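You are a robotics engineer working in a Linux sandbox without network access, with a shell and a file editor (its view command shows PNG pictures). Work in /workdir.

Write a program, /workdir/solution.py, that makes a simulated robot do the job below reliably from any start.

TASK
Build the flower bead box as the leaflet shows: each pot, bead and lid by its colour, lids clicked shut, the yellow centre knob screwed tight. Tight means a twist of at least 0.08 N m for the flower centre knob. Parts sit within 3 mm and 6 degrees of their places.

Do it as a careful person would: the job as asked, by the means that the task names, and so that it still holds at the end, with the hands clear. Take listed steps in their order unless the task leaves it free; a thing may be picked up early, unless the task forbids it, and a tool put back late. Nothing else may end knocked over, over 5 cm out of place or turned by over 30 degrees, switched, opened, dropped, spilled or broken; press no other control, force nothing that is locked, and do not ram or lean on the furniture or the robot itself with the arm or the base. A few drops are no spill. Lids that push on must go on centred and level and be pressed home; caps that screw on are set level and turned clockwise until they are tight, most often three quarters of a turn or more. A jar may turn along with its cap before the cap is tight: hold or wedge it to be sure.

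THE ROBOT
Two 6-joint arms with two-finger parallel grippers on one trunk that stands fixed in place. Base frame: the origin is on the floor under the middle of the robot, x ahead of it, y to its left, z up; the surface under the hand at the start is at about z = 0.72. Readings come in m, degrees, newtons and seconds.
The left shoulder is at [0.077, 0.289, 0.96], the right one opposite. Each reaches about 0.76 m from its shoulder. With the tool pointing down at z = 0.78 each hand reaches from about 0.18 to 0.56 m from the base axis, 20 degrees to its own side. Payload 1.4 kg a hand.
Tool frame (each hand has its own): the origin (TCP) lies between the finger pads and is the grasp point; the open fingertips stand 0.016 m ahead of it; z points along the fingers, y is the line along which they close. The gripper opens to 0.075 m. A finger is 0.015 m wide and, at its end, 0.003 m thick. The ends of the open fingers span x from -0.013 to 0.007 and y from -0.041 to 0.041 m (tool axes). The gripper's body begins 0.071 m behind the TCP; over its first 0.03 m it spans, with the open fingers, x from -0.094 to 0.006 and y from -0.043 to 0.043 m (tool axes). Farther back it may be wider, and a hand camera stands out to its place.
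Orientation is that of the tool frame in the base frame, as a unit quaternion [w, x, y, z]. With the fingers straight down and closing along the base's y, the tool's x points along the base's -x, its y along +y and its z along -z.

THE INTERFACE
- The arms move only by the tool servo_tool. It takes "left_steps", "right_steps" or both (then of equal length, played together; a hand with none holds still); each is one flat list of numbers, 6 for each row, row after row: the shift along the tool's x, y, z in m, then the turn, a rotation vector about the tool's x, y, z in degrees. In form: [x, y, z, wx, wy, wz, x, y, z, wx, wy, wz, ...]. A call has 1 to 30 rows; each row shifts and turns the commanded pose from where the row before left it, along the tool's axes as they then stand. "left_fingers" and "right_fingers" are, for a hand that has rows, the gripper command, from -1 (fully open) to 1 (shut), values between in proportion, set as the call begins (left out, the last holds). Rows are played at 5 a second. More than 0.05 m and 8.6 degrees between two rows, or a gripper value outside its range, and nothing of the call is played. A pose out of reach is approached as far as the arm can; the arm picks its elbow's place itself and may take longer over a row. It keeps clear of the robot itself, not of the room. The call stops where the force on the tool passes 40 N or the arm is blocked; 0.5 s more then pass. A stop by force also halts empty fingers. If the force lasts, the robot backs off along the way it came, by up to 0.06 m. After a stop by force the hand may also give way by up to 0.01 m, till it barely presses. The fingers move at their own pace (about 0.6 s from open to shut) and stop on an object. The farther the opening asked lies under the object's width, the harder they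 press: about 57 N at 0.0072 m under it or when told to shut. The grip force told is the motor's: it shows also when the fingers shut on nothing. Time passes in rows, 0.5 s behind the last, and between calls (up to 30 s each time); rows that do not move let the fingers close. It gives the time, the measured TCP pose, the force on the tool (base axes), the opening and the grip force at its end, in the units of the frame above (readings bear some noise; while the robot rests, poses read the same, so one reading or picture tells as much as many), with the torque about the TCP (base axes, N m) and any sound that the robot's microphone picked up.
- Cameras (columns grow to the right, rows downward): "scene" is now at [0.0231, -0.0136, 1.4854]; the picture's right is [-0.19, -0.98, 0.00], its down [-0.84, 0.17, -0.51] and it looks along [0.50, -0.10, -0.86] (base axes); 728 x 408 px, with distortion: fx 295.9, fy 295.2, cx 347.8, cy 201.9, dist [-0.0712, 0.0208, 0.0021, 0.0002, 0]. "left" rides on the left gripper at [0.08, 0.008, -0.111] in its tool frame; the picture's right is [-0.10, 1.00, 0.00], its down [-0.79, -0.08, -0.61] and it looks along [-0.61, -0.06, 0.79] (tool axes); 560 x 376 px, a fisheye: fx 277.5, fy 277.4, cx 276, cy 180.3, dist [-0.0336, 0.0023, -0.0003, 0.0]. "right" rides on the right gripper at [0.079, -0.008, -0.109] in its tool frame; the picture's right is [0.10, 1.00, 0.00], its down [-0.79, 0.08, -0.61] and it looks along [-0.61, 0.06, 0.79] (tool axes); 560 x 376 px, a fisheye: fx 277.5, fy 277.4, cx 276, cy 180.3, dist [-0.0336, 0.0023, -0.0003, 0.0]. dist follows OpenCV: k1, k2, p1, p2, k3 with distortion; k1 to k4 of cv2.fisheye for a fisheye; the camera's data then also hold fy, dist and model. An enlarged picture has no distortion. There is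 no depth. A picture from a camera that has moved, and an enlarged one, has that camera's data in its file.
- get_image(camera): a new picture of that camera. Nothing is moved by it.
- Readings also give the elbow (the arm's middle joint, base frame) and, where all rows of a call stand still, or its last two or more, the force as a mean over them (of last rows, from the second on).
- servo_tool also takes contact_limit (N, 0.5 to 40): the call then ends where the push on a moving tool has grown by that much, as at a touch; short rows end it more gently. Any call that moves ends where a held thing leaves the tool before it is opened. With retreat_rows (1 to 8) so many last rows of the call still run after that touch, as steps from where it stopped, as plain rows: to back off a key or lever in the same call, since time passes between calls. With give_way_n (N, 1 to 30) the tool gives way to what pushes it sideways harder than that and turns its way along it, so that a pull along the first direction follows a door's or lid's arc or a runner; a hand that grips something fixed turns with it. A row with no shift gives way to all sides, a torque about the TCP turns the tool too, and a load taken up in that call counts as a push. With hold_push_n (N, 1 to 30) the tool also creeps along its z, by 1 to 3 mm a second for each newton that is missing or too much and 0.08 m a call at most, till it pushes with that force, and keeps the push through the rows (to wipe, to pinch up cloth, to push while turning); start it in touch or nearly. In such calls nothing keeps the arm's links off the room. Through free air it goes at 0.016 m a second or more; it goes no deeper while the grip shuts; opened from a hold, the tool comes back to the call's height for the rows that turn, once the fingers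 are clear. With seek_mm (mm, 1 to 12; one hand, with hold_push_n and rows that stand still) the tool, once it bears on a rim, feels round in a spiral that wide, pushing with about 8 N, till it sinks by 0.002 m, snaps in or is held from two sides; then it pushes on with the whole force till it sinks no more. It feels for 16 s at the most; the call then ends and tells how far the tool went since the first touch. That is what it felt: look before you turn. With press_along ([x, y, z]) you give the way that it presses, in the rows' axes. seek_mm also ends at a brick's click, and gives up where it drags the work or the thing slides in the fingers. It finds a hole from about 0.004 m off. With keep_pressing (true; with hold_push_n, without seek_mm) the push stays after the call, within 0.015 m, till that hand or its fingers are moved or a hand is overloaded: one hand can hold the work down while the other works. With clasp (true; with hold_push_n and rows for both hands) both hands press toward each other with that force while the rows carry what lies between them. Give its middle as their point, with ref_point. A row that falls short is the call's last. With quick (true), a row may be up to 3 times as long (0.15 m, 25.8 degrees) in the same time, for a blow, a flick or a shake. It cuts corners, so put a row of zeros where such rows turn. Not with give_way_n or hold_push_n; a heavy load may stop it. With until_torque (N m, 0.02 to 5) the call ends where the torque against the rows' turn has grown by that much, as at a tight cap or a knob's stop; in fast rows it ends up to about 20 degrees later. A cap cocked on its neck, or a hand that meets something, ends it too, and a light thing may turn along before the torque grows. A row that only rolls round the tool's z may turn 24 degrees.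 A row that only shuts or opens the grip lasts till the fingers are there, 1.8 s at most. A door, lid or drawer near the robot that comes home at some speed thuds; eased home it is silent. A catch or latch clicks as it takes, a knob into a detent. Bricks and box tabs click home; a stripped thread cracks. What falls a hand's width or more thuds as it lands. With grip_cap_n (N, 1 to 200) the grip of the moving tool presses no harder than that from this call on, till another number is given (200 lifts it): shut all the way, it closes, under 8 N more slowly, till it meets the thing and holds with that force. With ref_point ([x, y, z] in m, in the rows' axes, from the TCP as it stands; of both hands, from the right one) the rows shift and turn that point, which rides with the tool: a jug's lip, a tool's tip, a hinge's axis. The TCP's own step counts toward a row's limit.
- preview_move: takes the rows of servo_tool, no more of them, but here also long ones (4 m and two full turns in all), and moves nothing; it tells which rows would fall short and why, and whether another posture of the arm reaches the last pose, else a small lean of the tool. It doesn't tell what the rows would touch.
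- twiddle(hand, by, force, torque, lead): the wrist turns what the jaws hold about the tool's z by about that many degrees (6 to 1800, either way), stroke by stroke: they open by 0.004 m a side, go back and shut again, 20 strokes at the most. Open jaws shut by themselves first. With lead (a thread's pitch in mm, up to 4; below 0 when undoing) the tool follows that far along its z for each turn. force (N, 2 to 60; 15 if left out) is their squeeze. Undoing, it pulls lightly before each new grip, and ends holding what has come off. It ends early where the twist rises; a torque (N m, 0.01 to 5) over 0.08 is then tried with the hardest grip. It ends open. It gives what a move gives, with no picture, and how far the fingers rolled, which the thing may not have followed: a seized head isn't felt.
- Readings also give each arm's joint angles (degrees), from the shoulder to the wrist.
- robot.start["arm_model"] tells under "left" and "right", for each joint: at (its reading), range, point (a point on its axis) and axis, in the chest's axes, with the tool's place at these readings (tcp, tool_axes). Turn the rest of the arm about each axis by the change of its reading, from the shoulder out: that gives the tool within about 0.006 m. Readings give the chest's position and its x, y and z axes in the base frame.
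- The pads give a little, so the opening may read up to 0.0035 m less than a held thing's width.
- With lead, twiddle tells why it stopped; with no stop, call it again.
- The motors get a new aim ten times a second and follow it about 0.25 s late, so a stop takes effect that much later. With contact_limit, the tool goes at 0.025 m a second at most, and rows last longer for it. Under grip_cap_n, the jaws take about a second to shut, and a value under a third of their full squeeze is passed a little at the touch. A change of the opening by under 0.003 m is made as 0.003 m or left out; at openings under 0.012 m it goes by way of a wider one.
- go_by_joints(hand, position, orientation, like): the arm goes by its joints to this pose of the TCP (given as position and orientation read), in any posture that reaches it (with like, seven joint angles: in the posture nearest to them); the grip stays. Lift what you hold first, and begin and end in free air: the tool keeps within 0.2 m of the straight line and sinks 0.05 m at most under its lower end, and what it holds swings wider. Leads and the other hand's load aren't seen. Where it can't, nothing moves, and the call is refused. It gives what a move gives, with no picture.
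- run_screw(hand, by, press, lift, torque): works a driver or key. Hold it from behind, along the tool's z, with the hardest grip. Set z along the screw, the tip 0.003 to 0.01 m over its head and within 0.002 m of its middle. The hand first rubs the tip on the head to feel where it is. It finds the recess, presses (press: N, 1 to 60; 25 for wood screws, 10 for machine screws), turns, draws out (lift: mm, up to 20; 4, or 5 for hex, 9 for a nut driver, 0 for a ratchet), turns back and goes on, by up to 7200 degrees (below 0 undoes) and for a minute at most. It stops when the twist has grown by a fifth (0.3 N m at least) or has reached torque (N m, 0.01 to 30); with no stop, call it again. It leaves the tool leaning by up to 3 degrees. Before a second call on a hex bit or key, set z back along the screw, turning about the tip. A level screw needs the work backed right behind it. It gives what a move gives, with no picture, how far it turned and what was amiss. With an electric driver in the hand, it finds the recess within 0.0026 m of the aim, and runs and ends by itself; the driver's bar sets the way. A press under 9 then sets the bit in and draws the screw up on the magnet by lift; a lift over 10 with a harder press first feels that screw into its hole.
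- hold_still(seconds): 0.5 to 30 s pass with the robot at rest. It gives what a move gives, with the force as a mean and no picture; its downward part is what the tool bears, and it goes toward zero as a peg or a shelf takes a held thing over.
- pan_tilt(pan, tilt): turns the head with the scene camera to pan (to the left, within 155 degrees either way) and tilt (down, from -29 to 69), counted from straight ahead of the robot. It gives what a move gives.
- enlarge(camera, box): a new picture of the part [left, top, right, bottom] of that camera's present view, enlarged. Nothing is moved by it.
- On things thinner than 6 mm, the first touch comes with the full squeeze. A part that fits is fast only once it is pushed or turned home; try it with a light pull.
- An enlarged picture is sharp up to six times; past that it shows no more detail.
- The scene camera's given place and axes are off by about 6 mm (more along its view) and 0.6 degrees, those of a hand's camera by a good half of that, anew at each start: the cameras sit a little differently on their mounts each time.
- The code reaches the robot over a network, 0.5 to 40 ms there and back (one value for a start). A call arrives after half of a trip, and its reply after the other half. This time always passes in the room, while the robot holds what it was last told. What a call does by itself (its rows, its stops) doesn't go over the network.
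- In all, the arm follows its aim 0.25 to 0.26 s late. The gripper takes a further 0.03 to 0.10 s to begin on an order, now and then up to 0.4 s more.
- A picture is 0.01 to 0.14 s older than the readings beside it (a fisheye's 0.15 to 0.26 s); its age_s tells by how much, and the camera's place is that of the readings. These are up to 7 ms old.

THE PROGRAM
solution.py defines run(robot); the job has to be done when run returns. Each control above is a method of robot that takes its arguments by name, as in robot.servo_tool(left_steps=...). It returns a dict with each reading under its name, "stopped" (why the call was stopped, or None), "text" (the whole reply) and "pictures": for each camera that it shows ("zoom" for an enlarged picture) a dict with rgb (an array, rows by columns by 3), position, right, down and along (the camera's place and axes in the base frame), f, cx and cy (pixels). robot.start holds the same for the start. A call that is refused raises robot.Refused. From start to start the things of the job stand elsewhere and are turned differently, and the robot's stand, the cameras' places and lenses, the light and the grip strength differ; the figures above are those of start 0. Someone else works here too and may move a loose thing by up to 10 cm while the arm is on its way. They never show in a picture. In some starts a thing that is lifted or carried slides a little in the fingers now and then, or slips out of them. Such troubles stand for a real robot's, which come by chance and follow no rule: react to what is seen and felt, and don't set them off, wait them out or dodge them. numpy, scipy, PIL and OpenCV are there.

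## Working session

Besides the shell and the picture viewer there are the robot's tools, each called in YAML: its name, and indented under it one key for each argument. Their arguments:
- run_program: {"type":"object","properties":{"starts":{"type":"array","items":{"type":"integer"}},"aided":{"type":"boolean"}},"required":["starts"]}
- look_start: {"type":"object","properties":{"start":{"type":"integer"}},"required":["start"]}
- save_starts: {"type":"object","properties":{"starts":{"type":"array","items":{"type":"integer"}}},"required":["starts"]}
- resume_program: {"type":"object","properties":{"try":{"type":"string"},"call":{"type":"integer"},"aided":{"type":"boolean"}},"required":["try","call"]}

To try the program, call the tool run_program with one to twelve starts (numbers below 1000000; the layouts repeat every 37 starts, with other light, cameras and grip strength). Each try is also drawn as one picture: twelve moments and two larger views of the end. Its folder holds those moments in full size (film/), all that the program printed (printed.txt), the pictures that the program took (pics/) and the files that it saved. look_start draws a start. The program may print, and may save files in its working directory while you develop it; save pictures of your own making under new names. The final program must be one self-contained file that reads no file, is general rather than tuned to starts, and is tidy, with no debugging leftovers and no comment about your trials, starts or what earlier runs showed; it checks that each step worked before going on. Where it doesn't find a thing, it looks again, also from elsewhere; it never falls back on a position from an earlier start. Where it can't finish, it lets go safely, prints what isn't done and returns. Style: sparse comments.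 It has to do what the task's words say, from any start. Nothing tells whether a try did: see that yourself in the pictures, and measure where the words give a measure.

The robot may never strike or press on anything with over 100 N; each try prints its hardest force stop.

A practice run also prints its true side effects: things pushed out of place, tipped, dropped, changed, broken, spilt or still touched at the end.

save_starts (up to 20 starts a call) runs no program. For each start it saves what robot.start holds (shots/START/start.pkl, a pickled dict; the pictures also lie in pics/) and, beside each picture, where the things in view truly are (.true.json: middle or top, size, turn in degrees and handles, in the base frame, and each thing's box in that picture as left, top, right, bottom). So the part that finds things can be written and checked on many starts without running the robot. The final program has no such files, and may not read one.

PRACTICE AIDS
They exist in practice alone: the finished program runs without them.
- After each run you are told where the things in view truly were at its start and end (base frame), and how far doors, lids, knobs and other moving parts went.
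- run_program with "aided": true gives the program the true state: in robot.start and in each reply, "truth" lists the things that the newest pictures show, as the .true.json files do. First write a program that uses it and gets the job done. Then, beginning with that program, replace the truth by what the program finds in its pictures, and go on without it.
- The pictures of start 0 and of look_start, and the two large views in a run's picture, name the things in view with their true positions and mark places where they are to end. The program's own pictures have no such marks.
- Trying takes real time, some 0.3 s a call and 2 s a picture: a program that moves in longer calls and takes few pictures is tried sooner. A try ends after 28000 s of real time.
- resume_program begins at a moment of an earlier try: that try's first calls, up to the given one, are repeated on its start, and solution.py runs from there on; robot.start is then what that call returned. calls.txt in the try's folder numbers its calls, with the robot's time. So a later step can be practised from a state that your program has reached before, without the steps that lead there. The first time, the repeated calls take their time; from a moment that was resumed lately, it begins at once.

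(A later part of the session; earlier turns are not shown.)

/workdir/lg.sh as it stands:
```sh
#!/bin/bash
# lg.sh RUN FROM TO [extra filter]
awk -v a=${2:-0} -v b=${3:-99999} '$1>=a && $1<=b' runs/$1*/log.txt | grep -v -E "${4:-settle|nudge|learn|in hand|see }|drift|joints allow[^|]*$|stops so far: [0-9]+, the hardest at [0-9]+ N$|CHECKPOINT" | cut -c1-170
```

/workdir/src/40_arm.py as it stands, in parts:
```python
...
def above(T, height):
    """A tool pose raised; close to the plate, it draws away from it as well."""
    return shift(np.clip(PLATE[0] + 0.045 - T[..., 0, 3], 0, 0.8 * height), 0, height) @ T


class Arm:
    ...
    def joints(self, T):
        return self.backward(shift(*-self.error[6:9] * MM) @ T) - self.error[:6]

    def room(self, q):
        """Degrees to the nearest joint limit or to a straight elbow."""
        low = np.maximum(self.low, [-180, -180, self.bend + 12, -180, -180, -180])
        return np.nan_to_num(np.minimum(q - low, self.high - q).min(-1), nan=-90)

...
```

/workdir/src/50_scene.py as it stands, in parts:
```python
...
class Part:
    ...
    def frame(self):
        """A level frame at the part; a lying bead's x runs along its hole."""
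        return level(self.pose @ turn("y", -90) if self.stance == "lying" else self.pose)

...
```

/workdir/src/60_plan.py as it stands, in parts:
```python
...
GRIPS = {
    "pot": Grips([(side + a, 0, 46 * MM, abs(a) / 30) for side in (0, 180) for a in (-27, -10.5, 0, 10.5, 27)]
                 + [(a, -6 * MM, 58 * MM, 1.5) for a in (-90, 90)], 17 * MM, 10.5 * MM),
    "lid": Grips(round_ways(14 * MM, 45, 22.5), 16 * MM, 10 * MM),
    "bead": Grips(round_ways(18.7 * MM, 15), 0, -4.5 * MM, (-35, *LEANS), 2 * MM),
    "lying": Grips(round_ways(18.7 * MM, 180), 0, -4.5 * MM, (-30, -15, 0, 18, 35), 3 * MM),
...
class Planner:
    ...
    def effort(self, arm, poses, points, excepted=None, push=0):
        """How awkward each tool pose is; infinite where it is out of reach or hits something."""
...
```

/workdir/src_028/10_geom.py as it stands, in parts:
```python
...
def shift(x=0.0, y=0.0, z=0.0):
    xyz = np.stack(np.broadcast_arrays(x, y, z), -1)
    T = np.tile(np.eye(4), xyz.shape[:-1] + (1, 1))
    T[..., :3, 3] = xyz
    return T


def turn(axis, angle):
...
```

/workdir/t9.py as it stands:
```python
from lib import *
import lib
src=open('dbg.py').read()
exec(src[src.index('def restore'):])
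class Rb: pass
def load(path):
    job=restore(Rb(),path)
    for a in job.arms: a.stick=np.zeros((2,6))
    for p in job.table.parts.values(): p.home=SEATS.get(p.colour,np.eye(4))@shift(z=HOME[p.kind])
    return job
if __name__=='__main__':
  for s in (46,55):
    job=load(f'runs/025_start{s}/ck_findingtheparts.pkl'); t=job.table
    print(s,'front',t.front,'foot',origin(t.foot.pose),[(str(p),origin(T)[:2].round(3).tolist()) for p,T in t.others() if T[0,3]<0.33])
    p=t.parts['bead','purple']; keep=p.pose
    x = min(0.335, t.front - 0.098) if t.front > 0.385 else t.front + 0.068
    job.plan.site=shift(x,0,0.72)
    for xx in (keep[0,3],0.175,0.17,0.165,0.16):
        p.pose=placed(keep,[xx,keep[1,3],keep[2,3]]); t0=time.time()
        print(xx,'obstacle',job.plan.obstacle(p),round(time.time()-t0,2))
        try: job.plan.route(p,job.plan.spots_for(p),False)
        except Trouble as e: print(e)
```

run_program:
  starts: [122,129,120,116,111,113,123,124,125,126,128,130]
  aided: true

```text
start 122: the program ran to its end; ended at 1765 s after 1197 calls; force stops 0; side effects: none; picture: runs/030_start122/film.png
truly, at the start (base frame, m): flower box foot middle [0.476, -0.13, 0.751], turned -90.0 degrees; round bead middle [0.359, 0.043, 0.734], turned -103.0 degrees; petal pot middle [0.391, 0.157, 0.738], turned 153.0 degrees; petal pot middle [0.485, 0.196, 0.738], turned -50.0 degrees; round bead middle [0.32, -0.319, 0.728], turned -175.0 degrees; round bead middle [0.385, -0.245, 0.734], turned -90.0 degrees; petal pot middle [0.482, 0.105, 0.738], turned 162.0 degrees; petal pot middle [0.483, 0.007, 0.738], turned -111.0 degrees; round bead middle [0.385, -0.015, 0.734], turned -90.0 degrees; petal pot middle [0.399, 0.239, 0.738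], turned -80.0 degrees; round bead middle [0.422, 0.076, 0.734], turned -162.0 degrees; petal lid middle [0.399, -0.357, 0.738], turned -75.0 degrees; petal lid middle [0.485, -0.462, 0.738], turned -125.0 degrees; petal lid middle [0.489, -0.284, 0.738], turned -100.0 degrees; petal lid middle [0.49, -0.373, 0.738], turned -65.0 degrees; petal lid middle [0.399, -0.438, 0.738], turned -110.0 degrees
truly, at the end (base frame, m): flower box foot middle [0.421, 0.028, 0.751], turned -90.0 degrees; round bead middle [0.474, 0.027, 0.749], turned 106.0 degrees; petal pot middle [0.432, -0.023, 0.749], turned -162.0 degrees; petal pot middle [0.431, 0.078, 0.749], turned -18.0 degrees; round bead middle [0.434, -0.029, 0.749], turned 163.0 degrees; round bead middle [0.367, -0.006, 0.749], turned 126.0 degrees; petal pot middle [0.468, 0.028, 0.749], turned -89.0 degrees; petal pot middle [0.372, 0.059, 0.749], turned 53.0 degrees; petal pot middle [0.372, -0.003, 0.749], turned 126.0 degrees; round bead middle [0.434, 0.084, 0.749], turned -98.0 degrees; petal lid middle [0.468, 0.028, 0.767], turned -89.0 degrees; petal lid middle [0.432, -0.023, 0.767], turned -163.0 degrees; petal lid middle [0.372, -0.003, 0.767], turned 126.0 degrees; petal lid middle [0.372, 0.059, 0.767], turned 52.0 degrees; petal lid middle [0.431, 0.078, 0.767], turned -18.0 degrees; flower centre knob middle [0.415, 0.028, 0.775], turned 100.0 degrees
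Trouble with the purple lid: the purple lid does not go in
The box is built.

start 129: the program ran to its end; ended at 1536 s after 1036 calls; force stops 0; side effects: none; picture: runs/030_start129/film.png
truly, at the start (base frame, m): flower box foot middle [0.476, 0.02, 0.751], turned -90.0 degrees; round bead middle [0.295, 0.14, 0.728], turned 12.0 degrees; petal pot middle [0.387, 0.311, 0.738], turned -17.0 degrees; petal pot middle [0.485, 0.346, 0.738], turned -50.0 degrees; round bead middle [0.297, -0.163, 0.728], turned -167.0 degrees; round bead middle [0.385, -0.095, 0.734], turned -90.0 degrees; petal pot middle [0.489, 0.262, 0.738], turned -105.0 degrees; petal pot middle [0.46, 0.172, 0.738], turned -117.0 degrees; round bead middle [0.356, 0.055, 0.734], turned 97.0 degrees; petal pot middle [0.399, 0.389, 0.738], turned -80.0 degrees; round bead middle [0.189, 0.145, 0.728], turned 48.0 degrees; petal lid middle [0.395, -0.156, 0.738], turned 178.0 degrees; petal lid middle [0.485, -0.312, 0.738], turned -125.0 degrees; petal lid middle [0.489, -0.134, 0.738], turned -100.0 degrees; petal lid middle [0.49, -0.223, 0.738], turned -65.0 degrees; petal lid middle [0.399, -0.288, 0.738], turned -110.0 degrees
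truly, at the end (base frame, m): flower box foot middle [0.421, 0.003, 0.751], turned -88.0 degrees; round bead middle [0.473, 0.005, 0.749], turned 118.0 degrees; petal pot middle [0.433, -0.047, 0.749], turned -159.0 degrees; petal pot middle [0.429, 0.053, 0.749], turned -16.0 degrees; round bead middle [0.435, -0.053, 0.749], turned 122.0 degrees; round bead middle [0.369, -0.033, 0.749], turned 142.0 degrees; petal pot middle [0.467, 0.004, 0.749], turned -88.0 degrees; petal pot middle [0.371, 0.032, 0.749], turned 55.0 degrees; round bead middle [0.365, 0.036, 0.749], turned -84.0 degrees; petal pot middle [0.373, -0.03, 0.749], turned 128.0 degrees; round bead middle [0.43, 0.059, 0.749], turned 49.0 degrees; petal lid middle [0.467, 0.004, 0.767], turned -88.0 degrees; petal lid middle [0.433, -0.047, 0.767], turned -159.0 degrees; petal lid middle [0.373, -0.03, 0.767], turned 128.0 degrees; petal lid middle [0.371, 0.032, 0.767], turned 55.0 degrees; petal lid middle [0.429, 0.053, 0.767], turned -18.0 degrees
The box is built.

start 120: the program ran to its end; ended at 1624 s after 1127 calls; force stops 0; side effects: none; picture: runs/030_start120/film.png
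truly, at the start (base frame, m): flower box foot middle [0.476, -0.13, 0.751], turned -90.0 degrees; round bead middle [0.321, 0.044, 0.728], turned 120.0 degrees; petal pot middle [0.4, 0.153, 0.738], turned -120.0 degrees; petal pot middle [0.485, 0.196, 0.738], turned -50.0 degrees; round bead middle [0.333, -0.286, 0.728], turned -79.0 degrees; round bead middle [0.36, -0.22, 0.734], turned -132.0 degrees; petal pot middle [0.489, 0.112, 0.738], turned -105.0 degrees; petal pot middle [0.457, 0.015, 0.738], turned 46.0 degrees; round bead middle [0.385, -0.015, 0.734], turned -90.0 degrees; petal pot middle [0.408, 0.273, 0.738], turned 11.0 degrees; round bead middle [0.181, -0.022, 0.728], turned 90.0 degrees; petal lid middle [0.399, -0.357, 0.738], turned -75.0 degrees; petal lid middle [0.494, -0.477, 0.738], turned -73.0 degrees; petal lid middle [0.489, -0.284, 0.738], turned -100.0 degrees; petal lid middle [0.49, -0.373, 0.738], turned -65.0 degrees; petal lid middle [0.399, -0.438, 0.738], turned -110.0 degrees
truly, at the end (base frame, m): flower box foot middle [0.428, -0.028, 0.751], turned -90.0 degrees; round bead middle [0.482, -0.028, 0.749], turned 135.0 degrees; petal pot middle [0.439, -0.078, 0.749], turned -161.0 degrees; petal pot middle [0.439, 0.022, 0.749], turned -18.0 degrees; round bead middle [0.441, -0.085, 0.749], turned -144.0 degrees; round bead middle [0.376, -0.063, 0.749], turned 86.0 degrees; petal pot middle [0.475, -0.028, 0.749], turned -90.0 degrees; petal pot middle [0.38, 0.003, 0.749], turned 54.0 degrees; petal pot middle [0.38, -0.059, 0.749], turned 126.0 degrees; round bead middle [0.44, 0.027, 0.749], turned -170.0 degrees; petal lid middle [0.475, -0.028, 0.767], turned -90.0 degrees; petal lid middle [0.439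, -0.078, 0.767], turned -162.0 degrees; petal lid middle [0.38, -0.059, 0.767], turned 126.0 degrees; petal lid middle [0.38, 0.003, 0.767], turned 54.0 degrees; petal lid middle [0.439, 0.022, 0.767], turned -18.0 degrees; flower centre knob middle [0.423, -0.028, 0.775], turned -128.0 degrees
The box is built.

start 116: the program ran to its end; ended at 1524 s after 1056 calls; force stops 0; side effects: none; picture: runs/030_start116/film.png
truly, at the start (base frame, m): flower box foot middle [0.476, 0.02, 0.751], turned -90.0 degrees; round bead middle [0.274, 0.189, 0.728], turned 96.0 degrees; petal pot middle [0.383, 0.297, 0.738], turned -37.0 degrees; petal pot middle [0.485, 0.346, 0.738], turned -50.0 degrees; round bead middle [0.368, -0.135, 0.734], turned -2.0 degrees; round bead middle [0.308, -0.122, 0.728], turned -86.0 degrees; petal pot middle [0.489, 0.262, 0.738], turned -105.0 degrees; petal pot middle [0.489, 0.173, 0.738], turned -70.0 degrees; round bead middle [0.36, 0.13, 0.734], turned -9.0 degrees; petal pot middle [0.395, 0.441, 0.738], turned -122.0 degrees; round bead middle [0.341, 0.228, 0.728], turned -11.0 degrees; petal lid middle [0.399, -0.207, 0.738], turned -75.0 degrees; petal lid middle [0.485, -0.312, 0.738], turned -125.0 degrees; petal lid middle [0.489, -0.134, 0.738], turned -100.0 degrees; petal lid middle [0.49, -0.223, 0.738], turned -65.0 degrees; petal lid middle [0.402, -0.296, 0.738], turned -179.0 degrees
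truly, at the end (base frame, m): flower box foot middle [0.428, 0.024, 0.751], turned -88.0 degrees; round bead middle [0.482, 0.026, 0.749], turned -160.0 degrees; petal pot middle [0.44, -0.026, 0.749], turned -160.0 degrees; petal pot middle [0.438, 0.075, 0.749], turned -16.0 degrees; round bead middle [0.442, -0.031, 0.749], turned -31.0 degrees; round bead middle [0.376, -0.011, 0.749], turned 132.0 degrees; petal pot middle [0.476, 0.026, 0.749], turned -88.0 degrees; petal pot middle [0.379, 0.054, 0.749], turned 56.0 degrees; round bead middle [0.375, 0.058, 0.749], turned 131.0 degrees; petal pot middle [0.381, -0.008, 0.749], turned 128.0 degrees; round bead middle [0.439, 0.081, 0.749], turned -136.0 degrees; petal lid middle [0.476, 0.025, 0.767], turned -87.0 degrees; petal lid middle [0.44, -0.026, 0.767], turned -159.0 degrees; petal lid middle [0.381, -0.008, 0.767], turned 128.0 degrees; petal lid middle [0.379, 0.054, 0.767], turned 56.0 degrees; petal lid middle [0.437, 0.075, 0.767], turned -17.0 degrees
The box is built.

start 111: the program ran to its end; ended at 1358 s after 910 calls; force stops 0; side effects: none; picture: runs/030_start111/film.png
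truly, at the start (base frame, m): flower box foot middle [0.526, -0.08, 0.751], turned -90.0 degrees; round bead middle [0.475, 0.065, 0.734], turned -155.0 degrees; petal pot middle [0.45, 0.203, 0.738], turned -120.0 degrees; petal pot middle [0.535, 0.246, 0.738], turned -50.0 degrees; round bead middle [0.37, -0.25, 0.728], turned 59.0 degrees; round bead middle [0.353, -0.205, 0.728], turned -62.0 degrees; petal pot middle [0.539, 0.162, 0.738], turned -105.0 degrees; petal pot middle [0.539, 0.073, 0.738], turned -70.0 degrees; round bead middle [0.377, 0.061, 0.728], turned 74.0 degrees; petal pot middle [0.43, 0.29, 0.738], turned 36.0 degrees; round bead middle [0.394, 0.107, 0.729], turned -93.0 degrees; petal lid middle [0.449, -0.307, 0.738], turned -75.0 degrees; petal lid middle [0.535, -0.412, 0.738], turned -125.0 degrees; petal lid middle [0.539, -0.234, 0.738], turned -100.0 degrees; petal lid middle [0.54, -0.323, 0.738], turned -65.0 degrees; petal lid middle [0.449, -0.388, 0.738], turned -110.0 degrees
truly, at the end (base frame, m): flower box foot middle [0.312, -0.006, 0.745], turned -162.0 degrees; round bead middle [0.33, -0.056, 0.743], turned 162.0 degrees; petal pot middle [0.268, -0.032, 0.743], turned 126.0 degrees; petal pot middle [0.364, -0.001, 0.743], turned -90.0 degrees; round bead middle [0.263, -0.034, 0.743], turned 33.0 degrees; round bead middle [0.263, 0.034, 0.743], turned 83.0 degrees; petal pot middle [0.327, -0.051, 0.743], turned -162.0 degrees; petal pot middle [0.327, 0.049, 0.743], turned -18.0 degrees; round bead middle [0.329, 0.056, 0.743], turned 142.0 degrees; petal pot middle [0.268, 0.031, 0.743], turned 54.0 degrees; round bead middle [0.37, 0.0, 0.743], turned 109.0 degrees; petal lid middle [0.327, -0.051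, 0.761], turned -162.0 degrees; petal lid middle [0.268, -0.032, 0.761], turned 126.0 degrees; petal lid middle [0.268, 0.031, 0.761], turned 54.0 degrees; petal lid middle [0.327, 0.049, 0.761], turned -18.0 degrees; petal lid middle [0.364, -0.001, 0.761], turned -90.0 degrees
The box is built.

start 113: the program ran to its end; ended at 1377 s after 939 calls; force stops 0; side effects: none; picture: runs/030_start113/film.png
truly, at the start (base frame, m): flower box foot middle [0.526, 0.07, 0.751], turned -90.0 degrees; round bead middle [0.424, 0.218, 0.734], turned 5.0 degrees; petal pot middle [0.45, 0.353, 0.738], turned -120.0 degrees; petal pot middle [0.535, 0.396, 0.738], turned -50.0 degrees; round bead middle [0.358, -0.111, 0.728], turned -20.0 degrees; round bead middle [0.435, -0.045, 0.734], turned -90.0 degrees; petal pot middle [0.539, 0.312, 0.738], turned -105.0 degrees; petal pot middle [0.539, 0.223, 0.738], turned -70.0 degrees; round bead middle [0.435, 0.185, 0.734], turned -90.0 degrees; petal pot middle [0.44, 0.448, 0.738], turned 11.0 degrees; round bead middle [0.478, 0.269, 0.734], turned 99.0 degrees; petal lid middle [0.435, -0.122, 0.738], turned -68.0 degrees; petal lid middle [0.535, -0.262, 0.738], turned -125.0 degrees; petal lid middle [0.523, -0.081, 0.738], turned -58.0 degrees; petal lid middle [0.54, -0.173, 0.738], turned -65.0 degrees; petal lid middle [0.449, -0.238, 0.738], turned -110.0 degrees
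truly, at the end (base frame, m): flower box foot middle [0.309, -0.002, 0.745], turned -90.0 degrees; round bead middle [0.361, -0.003, 0.743], turned 67.0 degrees; petal pot middle [0.32, -0.052, 0.743], turned -161.0 degrees; petal pot middle [0.319, 0.048, 0.743], turned -18.0 degrees; round bead middle [0.322, -0.059, 0.743], turned -92.0 degrees; petal pot middle [0.356, -0.002, 0.743], turned -90.0 degrees; petal pot middle [0.26, 0.029, 0.743], turned 53.0 degrees; round bead middle [0.256, 0.032, 0.743], turned -167.0 degrees; petal pot middle [0.26, -0.033, 0.743], turned 126.0 degrees; petal lid middle [0.356, -0.002, 0.761], turned -90.0 degrees; petal lid middle [0.32, -0.052, 0.761], turned -161.0 degrees; petal lid middle [0.26, -0.033, 0.761], turned 126.0 degrees; petal lid middle [0.26, 0.029, 0.761], turned 53.0 degrees; petal lid middle [0.319, 0.048, 0.761], turned -18.0 degrees; flower centre knob middle [0.303, -0.002, 0.769], turned 47.0 degrees
Trouble with the teal pot: the teal pot is not where it was
The box is built.

start 123: the program ran to its end; ended at 1404 s after 971 calls; force stops 0; side effects: none; picture: runs/030_start123/film.png
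truly, at the start (base frame, m): flower box foot middle [0.526, -0.08, 0.751], turned -90.0 degrees; round bead middle [0.316, 0.042, 0.728], turned -65.0 degrees; petal pot middle [0.432, 0.222, 0.738], turned 33.0 degrees; petal pot middle [0.549, 0.293, 0.738], turned -41.0 degrees; round bead middle [0.392, -0.233, 0.728], turned 30.0 degrees; round bead middle [0.482, -0.213, 0.734], turned 13.0 degrees; petal pot middle [0.539, 0.162, 0.738], turned -105.0 degrees; petal pot middle [0.539, 0.073, 0.738], turned -70.0 degrees; round bead middle [0.409, -0.016, 0.734], turned 61.0 degrees; petal pot middle [0.431, 0.343, 0.738], turned -13.0 degrees; round bead middle [0.482, 0.14, 0.734], turned 97.0 degrees; petal lid middle [0.449, -0.307, 0.738], turned -75.0 degrees; petal lid middle [0.535, -0.412, 0.738], turned -125.0 degrees; petal lid middle [0.539, -0.234, 0.738], turned -100.0 degrees; petal lid middle [0.54, -0.323, 0.738], turned -65.0 degrees; petal lid middle [0.449, -0.388, 0.738], turned -110.0 degrees
truly, at the end (base frame, m): flower box foot middle [0.31, -0.002, 0.745], turned -91.0 degrees; petal pot middle [0.321, -0.052, 0.743], turned -162.0 degrees; petal pot middle [0.321, 0.048, 0.743], turned -19.0 degrees; round bead middle [0.322, -0.058, 0.743], turned 2.0 degrees; round bead middle [0.257, -0.035, 0.743], turned -131.0 degrees; petal pot middle [0.358, -0.003, 0.743], turned -89.0 degrees; petal pot middle [0.262, 0.03, 0.743], turned 53.0 degrees; petal pot middle [0.262, -0.033, 0.743], turned 126.0 degrees; petal lid middle [0.358, -0.002, 0.761], turned -90.0 degrees; petal lid middle [0.321, -0.052, 0.761], turned -162.0 degrees; petal lid middle [0.262, -0.033, 0.761], turned 125.0 degrees; petal lid middle [0.262,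 0.03, 0.761], turned 53.0 degrees; petal lid middle [0.321, 0.048, 0.761], turned -19.0 degrees; flower centre knob middle [0.305, -0.002, 0.769], turned -168.0 degrees
Trouble with finding the parts: the foot has moved
The box is built.

start 124: the program ran to its end; ended at 326 s after 250 calls; force stops 0; side effects: none; picture: runs/030_start124/film.png
truly, at the start (base frame, m): flower box foot middle [0.576, -0.08, 0.751], turned -90.0 degrees; round bead middle [0.352, 0.095, 0.728], turned -142.0 degrees; petal pot middle [0.5, 0.203, 0.738], turned -120.0 degrees; petal pot middle [0.585, 0.246, 0.738], turned -50.0 degrees; round bead middle [0.479, -0.242, 0.734], turned 20.0 degrees; round bead middle [0.485, -0.195, 0.734], turned -90.0 degrees; petal pot middle [0.589, 0.162, 0.738], turned -105.0 degrees; petal pot middle [0.589, 0.073, 0.738], turned -70.0 degrees; round bead middle [0.403, 0.072, 0.728], turned -80.0 degrees; petal pot middle [0.499, 0.289, 0.738], turned -80.0 degrees; round bead middle [0.313, 0.092, 0.728], turned 9.0 degrees; petal lid middle [0.499, -0.307, 0.738], turned -75.0 degrees; petal lid middle [0.585, -0.402, 0.738], turned -94.0 degrees; petal lid middle [0.574, -0.219, 0.738], turned 5.0 degrees; petal lid middle [0.59, -0.323, 0.738], turned -65.0 degrees; petal lid middle [0.499, -0.388, 0.738], turned -110.0 degrees
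truly, at the end (base frame, m): flower box foot middle [0.334, -0.033, 0.745], turned -163.0 degrees; round bead middle [0.352, 0.095, 0.728], turned -142.0 degrees; petal pot middle [0.5, 0.203, 0.738], turned -120.0 degrees; petal pot middle [0.385, -0.029, 0.743], turned -91.0 degrees; round bead middle [0.479, -0.242, 0.734], turned 20.0 degrees; round bead middle [0.485, -0.195, 0.734], turned -90.0 degrees; petal pot middle [0.347, -0.079, 0.743], turned -163.0 degrees; petal pot middle [0.649, 0.046, 0.738], turned -69.0 degrees; round bead middle [0.403, 0.072, 0.728], turned -80.0 degrees; petal pot middle [0.499, 0.289, 0.738], turned -80.0 degrees; round bead middle [0.313, 0.092, 0.728], turned 9.0 degrees; petal lid middle [0.499, -0.307, 0.738], turned -75.0 degrees; petal lid middle [0.585, -0.402, 0.738], turned -95.0 degrees; petal lid middle [0.574, -0.219, 0.738], turned 5.0 degrees; petal lid middle [0.59, -0.323, 0.738], turned -65.0 degrees; petal lid middle [0.499, -0.388, 0.738], turned -110.0 degrees
Trouble with the blue pot: the blue pot is not where it was
Trouble with the blue pot: no way to bring the blue pot
Trouble with the blue pot: no way to bring the blue pot
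Trouble with the blue pot: no way to bring the blue pot
Trouble with the blue pot: no way to bring the blue pot
Trouble with the blue pot: no way to bring the blue pot
Trouble with the blue pot: no way to bring the blue pot
Trouble with the blue pot: no way to bring the blue pot
Stopped: no way to bring the blue pot. Not done: [('the blue pot', functools.partial(<bound method Job.fit of <<run_path>.Job object at 0x7fcdb60ccd70>>, <<run_path>.Part object at 0x7fcdb5b10640>))].

start 125: the program ran to its end; ended at 1423 s after 978 calls; force stops 0; side effects: none; picture: runs/030_start125/film.png
truly, at the start (base frame, m): flower box foot middle [0.526, -0.03, 0.751], turned -90.0 degrees; round bead middle [0.319, 0.154, 0.728], turned 111.0 degrees; petal pot middle [0.44, 0.253, 0.738], turned -117.0 degrees; petal pot middle [0.535, 0.296, 0.738], turned -50.0 degrees; round bead middle [0.477, -0.19, 0.734], turned -79.0 degrees; round bead middle [0.372, -0.118, 0.728], turned -168.0 degrees; petal pot middle [0.546, 0.219, 0.738], turned 97.0 degrees; petal pot middle [0.533, 0.1, 0.738], turned -96.0 degrees; round bead middle [0.435, 0.085, 0.734], turned -90.0 degrees; petal pot middle [0.494, 0.389, 0.738], turned 12.0 degrees; round bead middle [0.34, 0.101, 0.728], turned 66.0 degrees; petal lid middle [0.449, -0.257, 0.738], turned -75.0 degrees; petal lid middle [0.535, -0.362, 0.738], turned -125.0 degrees; petal lid middle [0.539, -0.184, 0.738], turned -100.0 degrees; petal lid middle [0.54, -0.273, 0.738], turned -65.0 degrees; petal lid middle [0.449, -0.338, 0.738], turned -110.0 degrees
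truly, at the end (base frame, m): flower box foot middle [0.303, -0.02, 0.745], turned -91.0 degrees; round bead middle [0.355, -0.02, 0.743], turned 111.0 degrees; petal pot middle [0.313, -0.07, 0.743], turned -162.0 degrees; petal pot middle [0.314, 0.03, 0.743], turned -19.0 degrees; round bead middle [0.315, -0.075, 0.743], turned -149.0 degrees; round bead middle [0.249, -0.054, 0.743], turned 44.0 degrees; petal pot middle [0.349, -0.02, 0.743], turned -90.0 degrees; petal pot middle [0.255, 0.012, 0.743], turned 53.0 degrees; round bead middle [0.25, 0.015, 0.743], turned 45.0 degrees; petal pot middle [0.254, -0.05, 0.743], turned 125.0 degrees; round bead middle [0.316, 0.035, 0.743], turned -86.0 degrees; petal lid middle [0.349, -0.02, 0.761], turned -89.0 degrees; petal lid middle [0.313, -0.07, 0.761], turned -162.0 degrees; petal lid middle [0.254, -0.05, 0.761], turned 126.0 degrees; petal lid middle [0.255, 0.012, 0.761], turned 53.0 degrees; petal lid middle [0.314, 0.03, 0.761], turned -18.0 degrees
The box is built.

start 126: the program ran to its end; ended at 1384 s after 934 calls; force stops 0; side effects: none; picture: runs/030_start126/film.png
truly, at the start (base frame, m): flower box foot middle [0.526, 0.02, 0.751], turned -90.0 degrees; round bead middle [0.344, 0.227, 0.728], turned -69.0 degrees; petal pot middle [0.44, 0.288, 0.738], turned -169.0 degrees; petal pot middle [0.528, 0.348, 0.738], turned 112.0 degrees; round bead middle [0.433, -0.106, 0.734], turned 167.0 degrees; round bead middle [0.36, -0.066, 0.729], turned 107.0 degrees; petal pot middle [0.528, 0.261, 0.738], turned 42.0 degrees; petal pot middle [0.539, 0.173, 0.738], turned -70.0 degrees; round bead middle [0.394, 0.118, 0.729], turned 148.0 degrees;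 petal pot middle [0.511, 0.436, 0.738], turned 136.0 degrees; round bead middle [0.364, 0.287, 0.728], turned -30.0 degrees; petal lid middle [0.449, -0.207, 0.738], turned -75.0 degrees; petal lid middle [0.535, -0.312, 0.738], turned -125.0 degrees; petal lid middle [0.539, -0.134, 0.738], turned -100.0 degrees; petal lid middle [0.54, -0.223, 0.738], turned -65.0 degrees; petal lid middle [0.449, -0.288, 0.738], turned -110.0 degrees
truly, at the end (base frame, m): flower box foot middle [0.31, 0.001, 0.745], turned -160.0 degrees; petal pot middle [0.267, -0.026, 0.743], turned 128.0 degrees; petal pot middle [0.361, 0.007, 0.743], turned -88.0 degrees; round bead middle [0.262, -0.029, 0.743], turned 30.0 degrees; round bead middle [0.259, 0.04, 0.743], turned 78.0 degrees; petal pot middle [0.326, -0.044, 0.743], turned -160.0 degrees; petal pot middle [0.323, 0.056, 0.743], turned -16.0 degrees; round bead middle [0.324, 0.062, 0.743], turned 63.0 degrees; petal pot middle [0.264, 0.036, 0.743], turned 56.0 degrees; round bead middle [0.367, 0.008, 0.743], turned -27.0 degrees; petal lid middle [0.326, -0.044, 0.761], turned -160.0 degrees; petal lid middle [0.267, -0.026, 0.761], turned 128.0 degrees; petal lid middle [0.264, 0.036, 0.761], turned 56.0 degrees; petal lid middle [0.323, 0.056, 0.761], turned -17.0 degrees; petal lid middle [0.361, 0.007, 0.761], turned -87.0 degrees; flower centre knob middle [0.308, 0.006, 0.769], turned -169.0 degrees
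The box is built.

start 128: the program ran to its end; ended at 1488 s after 1003 calls; force stops 0; side effects: none; picture: runs/030_start128/film.png
truly, at the start (base frame, m): flower box foot middle [0.476, -0.08, 0.751], turned -90.0 degrees; round bead middle [0.418, 0.074, 0.734], turned -34.0 degrees; petal pot middle [0.386, 0.224, 0.738], turned 157.0 degrees; petal pot middle [0.476, 0.307, 0.738], turned 7.0 degrees; round bead middle [0.297, -0.274, 0.728], turned 109.0 degrees; round bead middle [0.397, -0.229, 0.734], turned -56.0 degrees; petal pot middle [0.489, 0.162, 0.738], turned -105.0 degrees; petal pot middle [0.489, 0.073, 0.738], turned -70.0 degrees; round bead middle [0.361, 0.002, 0.734], turned 77.0 degrees; petal pot middle [0.39, 0.327, 0.738], turned 60.0 degrees; round bead middle [0.406, 0.153, 0.734], turned 104.0 degrees; petal lid middle [0.399, -0.307, 0.738], turned -75.0 degrees; petal lid middle [0.485, -0.412, 0.738], turned -125.0 degrees; petal lid middle [0.483, -0.224, 0.738], turned 151.0 degrees; petal lid middle [0.49, -0.323, 0.738], turned -65.0 degrees; petal lid middle [0.399, -0.388, 0.738], turned -110.0 degrees
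truly, at the end (base frame, m): flower box foot middle [0.428, -0.015, 0.751], turned -89.0 degrees; round bead middle [0.481, -0.015, 0.749], turned -123.0 degrees; petal pot middle [0.44, -0.066, 0.749], turned -162.0 degrees; petal pot middle [0.438, 0.035, 0.749], turned -18.0 degrees; round bead middle [0.441, -0.072, 0.749], turned 37.0 degrees; round bead middle [0.375, -0.05, 0.749], turned 151.0 degrees; petal pot middle [0.475, -0.015, 0.749], turned -89.0 degrees; petal pot middle [0.379, 0.016, 0.749], turned 55.0 degrees; petal pot middle [0.38, -0.047, 0.749], turned 126.0 degrees; round bead middle [0.44, 0.04, 0.749], turned 167.0 degrees; petal lid middle [0.475, -0.015, 0.767], turned -90.0 degrees; petal lid middle [0.44, -0.066, 0.767], turned -162.0 degrees; petal lid middle [0.38, -0.047, 0.767], turned 126.0 degrees; petal lid middle [0.379, 0.016, 0.767], turned 54.0 degrees; petal lid middle [0.438, 0.035, 0.767], turned -18.0 degrees; flower centre knob middle [0.423, -0.015, 0.775], turned -5.0 degrees
The box is built.

start 130: the program ran to its end; ended at 1437 s after 958 calls; force stops 0; side effects: none; picture: runs/030_start130/film.png
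truly, at the start (base frame, m): flower box foot middle [0.476, -0.13, 0.751], turned -90.0 degrees; round bead middle [0.302, 0.014, 0.728], turned -171.0 degrees; petal pot middle [0.4, 0.153, 0.738], turned -120.0 degrees; petal pot middle [0.485, 0.196, 0.738], turned -50.0 degrees; round bead middle [0.395, -0.295, 0.734], turned -90.0 degrees; round bead middle [0.359, -0.246, 0.734], turned -149.0 degrees; petal pot middle [0.489, 0.112, 0.738], turned -105.0 degrees; petal pot middle [0.489, 0.023, 0.738], turned -70.0 degrees; round bead middle [0.356, -0.073, 0.734], turned 50.0 degrees; petal pot middle [0.406, 0.273, 0.738], turned -94.0 degrees; round bead middle [0.263, -0.001, 0.728], turned -80.0 degrees; petal lid middle [0.399, -0.357, 0.738], turned -75.0 degrees; petal lid middle [0.485, -0.462, 0.738], turned -125.0 degrees; petal lid middle [0.452, -0.284, 0.738], turned 76.0 degrees; petal lid middle [0.49, -0.373, 0.738], turned -65.0 degrees; petal lid middle [0.399, -0.438, 0.738], turned -110.0 degrees
truly, at the end (base frame, m): flower box foot middle [0.428, -0.019, 0.751], turned -90.0 degrees; round bead middle [0.48, -0.019, 0.749], turned -157.0 degrees; petal pot middle [0.438, -0.069, 0.749], turned -162.0 degrees; petal pot middle [0.438, 0.032, 0.749], turned -19.0 degrees; round bead middle [0.439, -0.075, 0.749], turned -163.0 degrees; round bead middle [0.374, -0.053, 0.749], turned 71.0 degrees; petal pot middle [0.475, -0.019, 0.749], turned -90.0 degrees; petal pot middle [0.379, 0.012, 0.749], turned 53.0 degrees; round bead middle [0.375, 0.016, 0.749], turned -167.0 degrees; petal pot middle [0.379, -0.049, 0.749], turned 126.0 degrees; round bead middle [0.44, 0.037, 0.749], turned 21.0 degrees; petal lid middle [0.475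, -0.019, 0.767], turned -90.0 degrees; petal lid middle [0.438, -0.069, 0.767], turned -162.0 degrees; petal lid middle [0.379, -0.049, 0.767], turned 126.0 degrees; petal lid middle [0.379, 0.012, 0.767], turned 54.0 degrees; petal lid middle [0.438, 0.032, 0.767], turned -19.0 degrees
The box is built.
```

```bash
cd /workdir; python3 stats.py 030 | grep -E "'looks'|'n'\)|'time'|press"; ./lg.sh 030_start124 270 330 "settle|nudge|learn|in hand" | head -40; ls runs/030_start124/*ck*; cat > t12.py <<'E'
from t9 import *
job=load('runs/030_start124/ck_thepurplepot.pkl'); t=job.table
print('mat',t.front,t.back,t.mat_centre,t.mat_half,[a.links for a in job.arms],job.arms[0].offset,job.arms[0].reach)
p=t.parts['pot','blue']; p.pose=shift(0.649,0.046,0.726)@turn('z',21)
g=GRIPS['pot']
for a in job.arms:
    P=p.frame@g.poses; q=a.joints(P); hi=a.joints(above(P,np.maximum(0.825-P[:,2,3],0.045)))
    k=np.argsort(-np.minimum(a.room(q),a.room(hi)+3))[:6]
    print(a.hand); print(np.c_[g.yaw[k],g.lean[k],a.room(q)[k],a.room(hi)[k],q[k],job.plan.effort(a,P,g.points,[p])[k],job.plan.effort(a,P,g.points)[k]].round(1))
E
python3 t12.py
```

```text
('bead', 'looks') 55 mean 1.45 sd 0.71 min 1 max 4
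('bead', 'n') 55 mean 1.02 sd 0.13 min 1 max 2
('bead', 'time') 55 mean 53.05 sd 11.48 min 39.0 max 92.0
('knob', 'looks') 11 mean 1.64 sd 0.77 min 1 max 3
('knob', 'n') 11 mean 1.0 sd 0.0 min 1 max 1
('knob', 'time') 11 mean 368.09 sd 37.41 min 326.0 max 437.0
('lid', 'looks') 56 mean 1.89 sd 1.19 min 1 max 6
('lid', 'n') 56 mean 1.16 sd 0.45 min 1 max 3
('lid', 'press') 55 mean 21.35 sd 2.54 min 16.0 max 25.0
('lid', 'time') 56 mean 56.77 sd 15.18 min 40.0 max 103.0
('pot', 'looks') 57 mean 1.7 sd 1.11 min 1 max 8
('pot', 'n') 57 mean 1.05 sd 0.22 min 1 max 2
('pot', 'time') 57 mean 52.63 sd 14.72 min 38.0 max 117.0
270   see held purple pot p71 q 0.926 [394.2 -19.5 734.3] yaw -1.2 tilt 0.3
270   see foot p71 q 0.752 [334.6 -17.8 720.3] yaw -73.3 tilt 0.2
270   sunk [ 0.3267 -0.2835  3.3699] by arm [0.7124 0.6612 3.0017]
274   see foot p72 q 0.718 [335.1 -17.6 720.9] yaw -73.3 tilt 0.1
274   see fitted purple pot p72 q 0.933 [394.  -19.2 731.8] yaw -1.3 tilt 0.3
274 FITTED purple pot 0.933 [-0.18 -0.2   0.08] [-0.1  0.2  0. ]
274 STEP the blue pot real 472 cpu 44
274 route blue pot 9.343 left grip -27.0 35.0 [0.3547 0.038  0.7319] 70.671 True
278   see blue pot p73 q 0.266 [604.   71.8 733. ] yaw 10.1 tilt 11.5
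278 TROUBLE the blue pot is not where it was
278 STEP the blue pot real 478 cpu 45
290   foot at [ 0.3361 -0.0175  0.7162] -73.786 0.878
290   see red pot p74 q 0.463 [ 492.8 -285.2  725.9] yaw 26.5 tilt 0.0
290   see red lid p74 q 0.932 [ 504.1 -291.1  725.7] yaw 14.9 tilt 0.0
290   see purple pot p74 q 0.547 [ 493.9 -364.2  726.1] yaw 36.7 tilt 0.0
290   see purple lid p74 q 0.971 [ 503.5 -374.7  725.7] yaw -19.0 tilt 0.1
290   see red pot p75 q 0.475 [ 495.7 -283.2  726. ] yaw 27.6 tilt 0.0
290   see red lid p75 q 0.893 [ 504.2 -291.   725.7] yaw 14.9 tilt 0.0
290   see red pot p77 q 0.458 [ 494.5 -282.6  726. ] yaw 47.3 tilt 0.0
290   see red lid p77 q 0.874 [ 503.9 -291.1  725.7] yaw 14.6 tilt 0.0
290   see purple pot p77 q 0.521 [ 493.5 -364.   726.1] yaw 38.3 tilt 0.0
290   see purple lid p77 q 0.893 [ 503.2 -374.5  725.7] yaw -20.1 tilt 0.1
290   see blue pot p77 q 0.495 [ 579.5 -298.6  725.9] yaw 24.1 tilt 0.0
290   see blue lid p77 q 0.893 [ 592.4 -306.   725.8] yaw 23.7 tilt 0.0
290   see teal pot p77 q 0.492 [ 559.6 -197.5  726. ] yaw 89.3 tilt 0.0
290   see teal lid p77 q 0.99 [ 571.7 -201.   725.7] yaw 95.3 tilt 0.0
290   see orange pot p77 q 0.457 [ 575.5 -375.8  726. ] yaw -1.7 tilt 0.0
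290   see orange lid p77 q 0.883 [ 587.8 -386.5  725.7] yaw -5.5 tilt 0.0
290   see yellow knob p77 q 0.822 [ 544.6 -486.2  725.5] yaw 12.8 tilt 0.1
290   see blue pot p78 q 1.0 [654.4  56.7 725. ] yaw 20.5 tilt 0.2
290   see teal pot p78 q 0.482 [ 558.5 -207.5  726. ] yaw -120.2 tilt 0.0
290   see teal lid p78 q 0.942 [ 571.5 -200.9  725.9] yaw 95.6 tilt 0.1
290   see blue pot p79 q 1.0 [654.4  56.7 725. ] yaw 20.5 tilt 0.2
290   see teal pot p79 q 0.97 [508.4 297.2 725.2] yaw 10.0 tilt 0.1
290   see orange pot p79 q 0.995 [507.9 207.7 725. ] yaw -30.1 tilt 0.1
290 STEP the blue pot real 497 cpu 48
290 TROUBLE no way to bring the blue pot
290 STEP the blue pot real 497 cpu 48
290   foot at [ 0.3362 -0.0175  0.7162] -73.776 0.876
290   see red pot p80 q 0.452 [ 492.6 -284.7  726. ] yaw 10.1 tilt 0.0
runs/030_start124/ck_findingtheparts.pkl
runs/030_start124/ck_thefoot.pkl
runs/030_start124/ck_thepurplepot.pkl
runs/030_start124/ck_theredpot.pkl
mat 0.4556840088271371 0.8012845877505071 [ 0.6285 -0.0659] [0.1728 0.4425] [array([0.264 , 0.2522, 0.074 ]), array([0.264 , 0.2522, 0.074 ])] 0.020019240744843455 [ 0.044  -0.      0.1662]
left
[[  90.   -28.   -14.   -14.    15.4   83.5   29.3   49.    66.9  132.     inf    inf]
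 [  90.   -28.   -14.   -14.    15.4   83.5   29.3   49.    66.9  132.     inf    inf]
 [ 169.5  -28.   -21.7  -21.7   31.1   75.6   45.9   36.2  107.3 -139.7    inf    inf]
 [ 169.5  -28.   -21.7  -21.7   31.1   75.6   45.9   36.2  107.3 -139.7    inf    inf]
 [ 153.   -28.   -40.3  -40.3   28.    68.7   60.8   23.5   99.2 -158.3    inf    inf]
 [ 153.   -28.   -40.3  -40.3   28.    68.7   60.8   23.5   99.2 -158.3    inf    inf]]
right
[[ 207.   -28.   -38.5  -38.5   26.5   80.    37.7   34.6   80.1  156.5    inf    inf]
 [ 207.   -28.   -38.5  -38.5   26.5   80.    37.7   34.6   80.1  156.5    inf    inf]
 [ 169.5  -28.   -44.9  -44.9   34.6   80.8   36.    35.8  101.1 -162.9    inf    inf]
 [ 169.5  -28.   -44.9  -44.9   34.6   80.8   36.    35.8  101.1 -162.9    inf    inf]
 [ 180.   -28.   -56.3  -56.3   32.4   77.1   43.9   30.    95.3 -174.3    inf    inf]
 [ 180.   -28.   -56.3  -56.3   32.4   77.1   43.9   30.    95.3 -174.3    inf    inf]]
```

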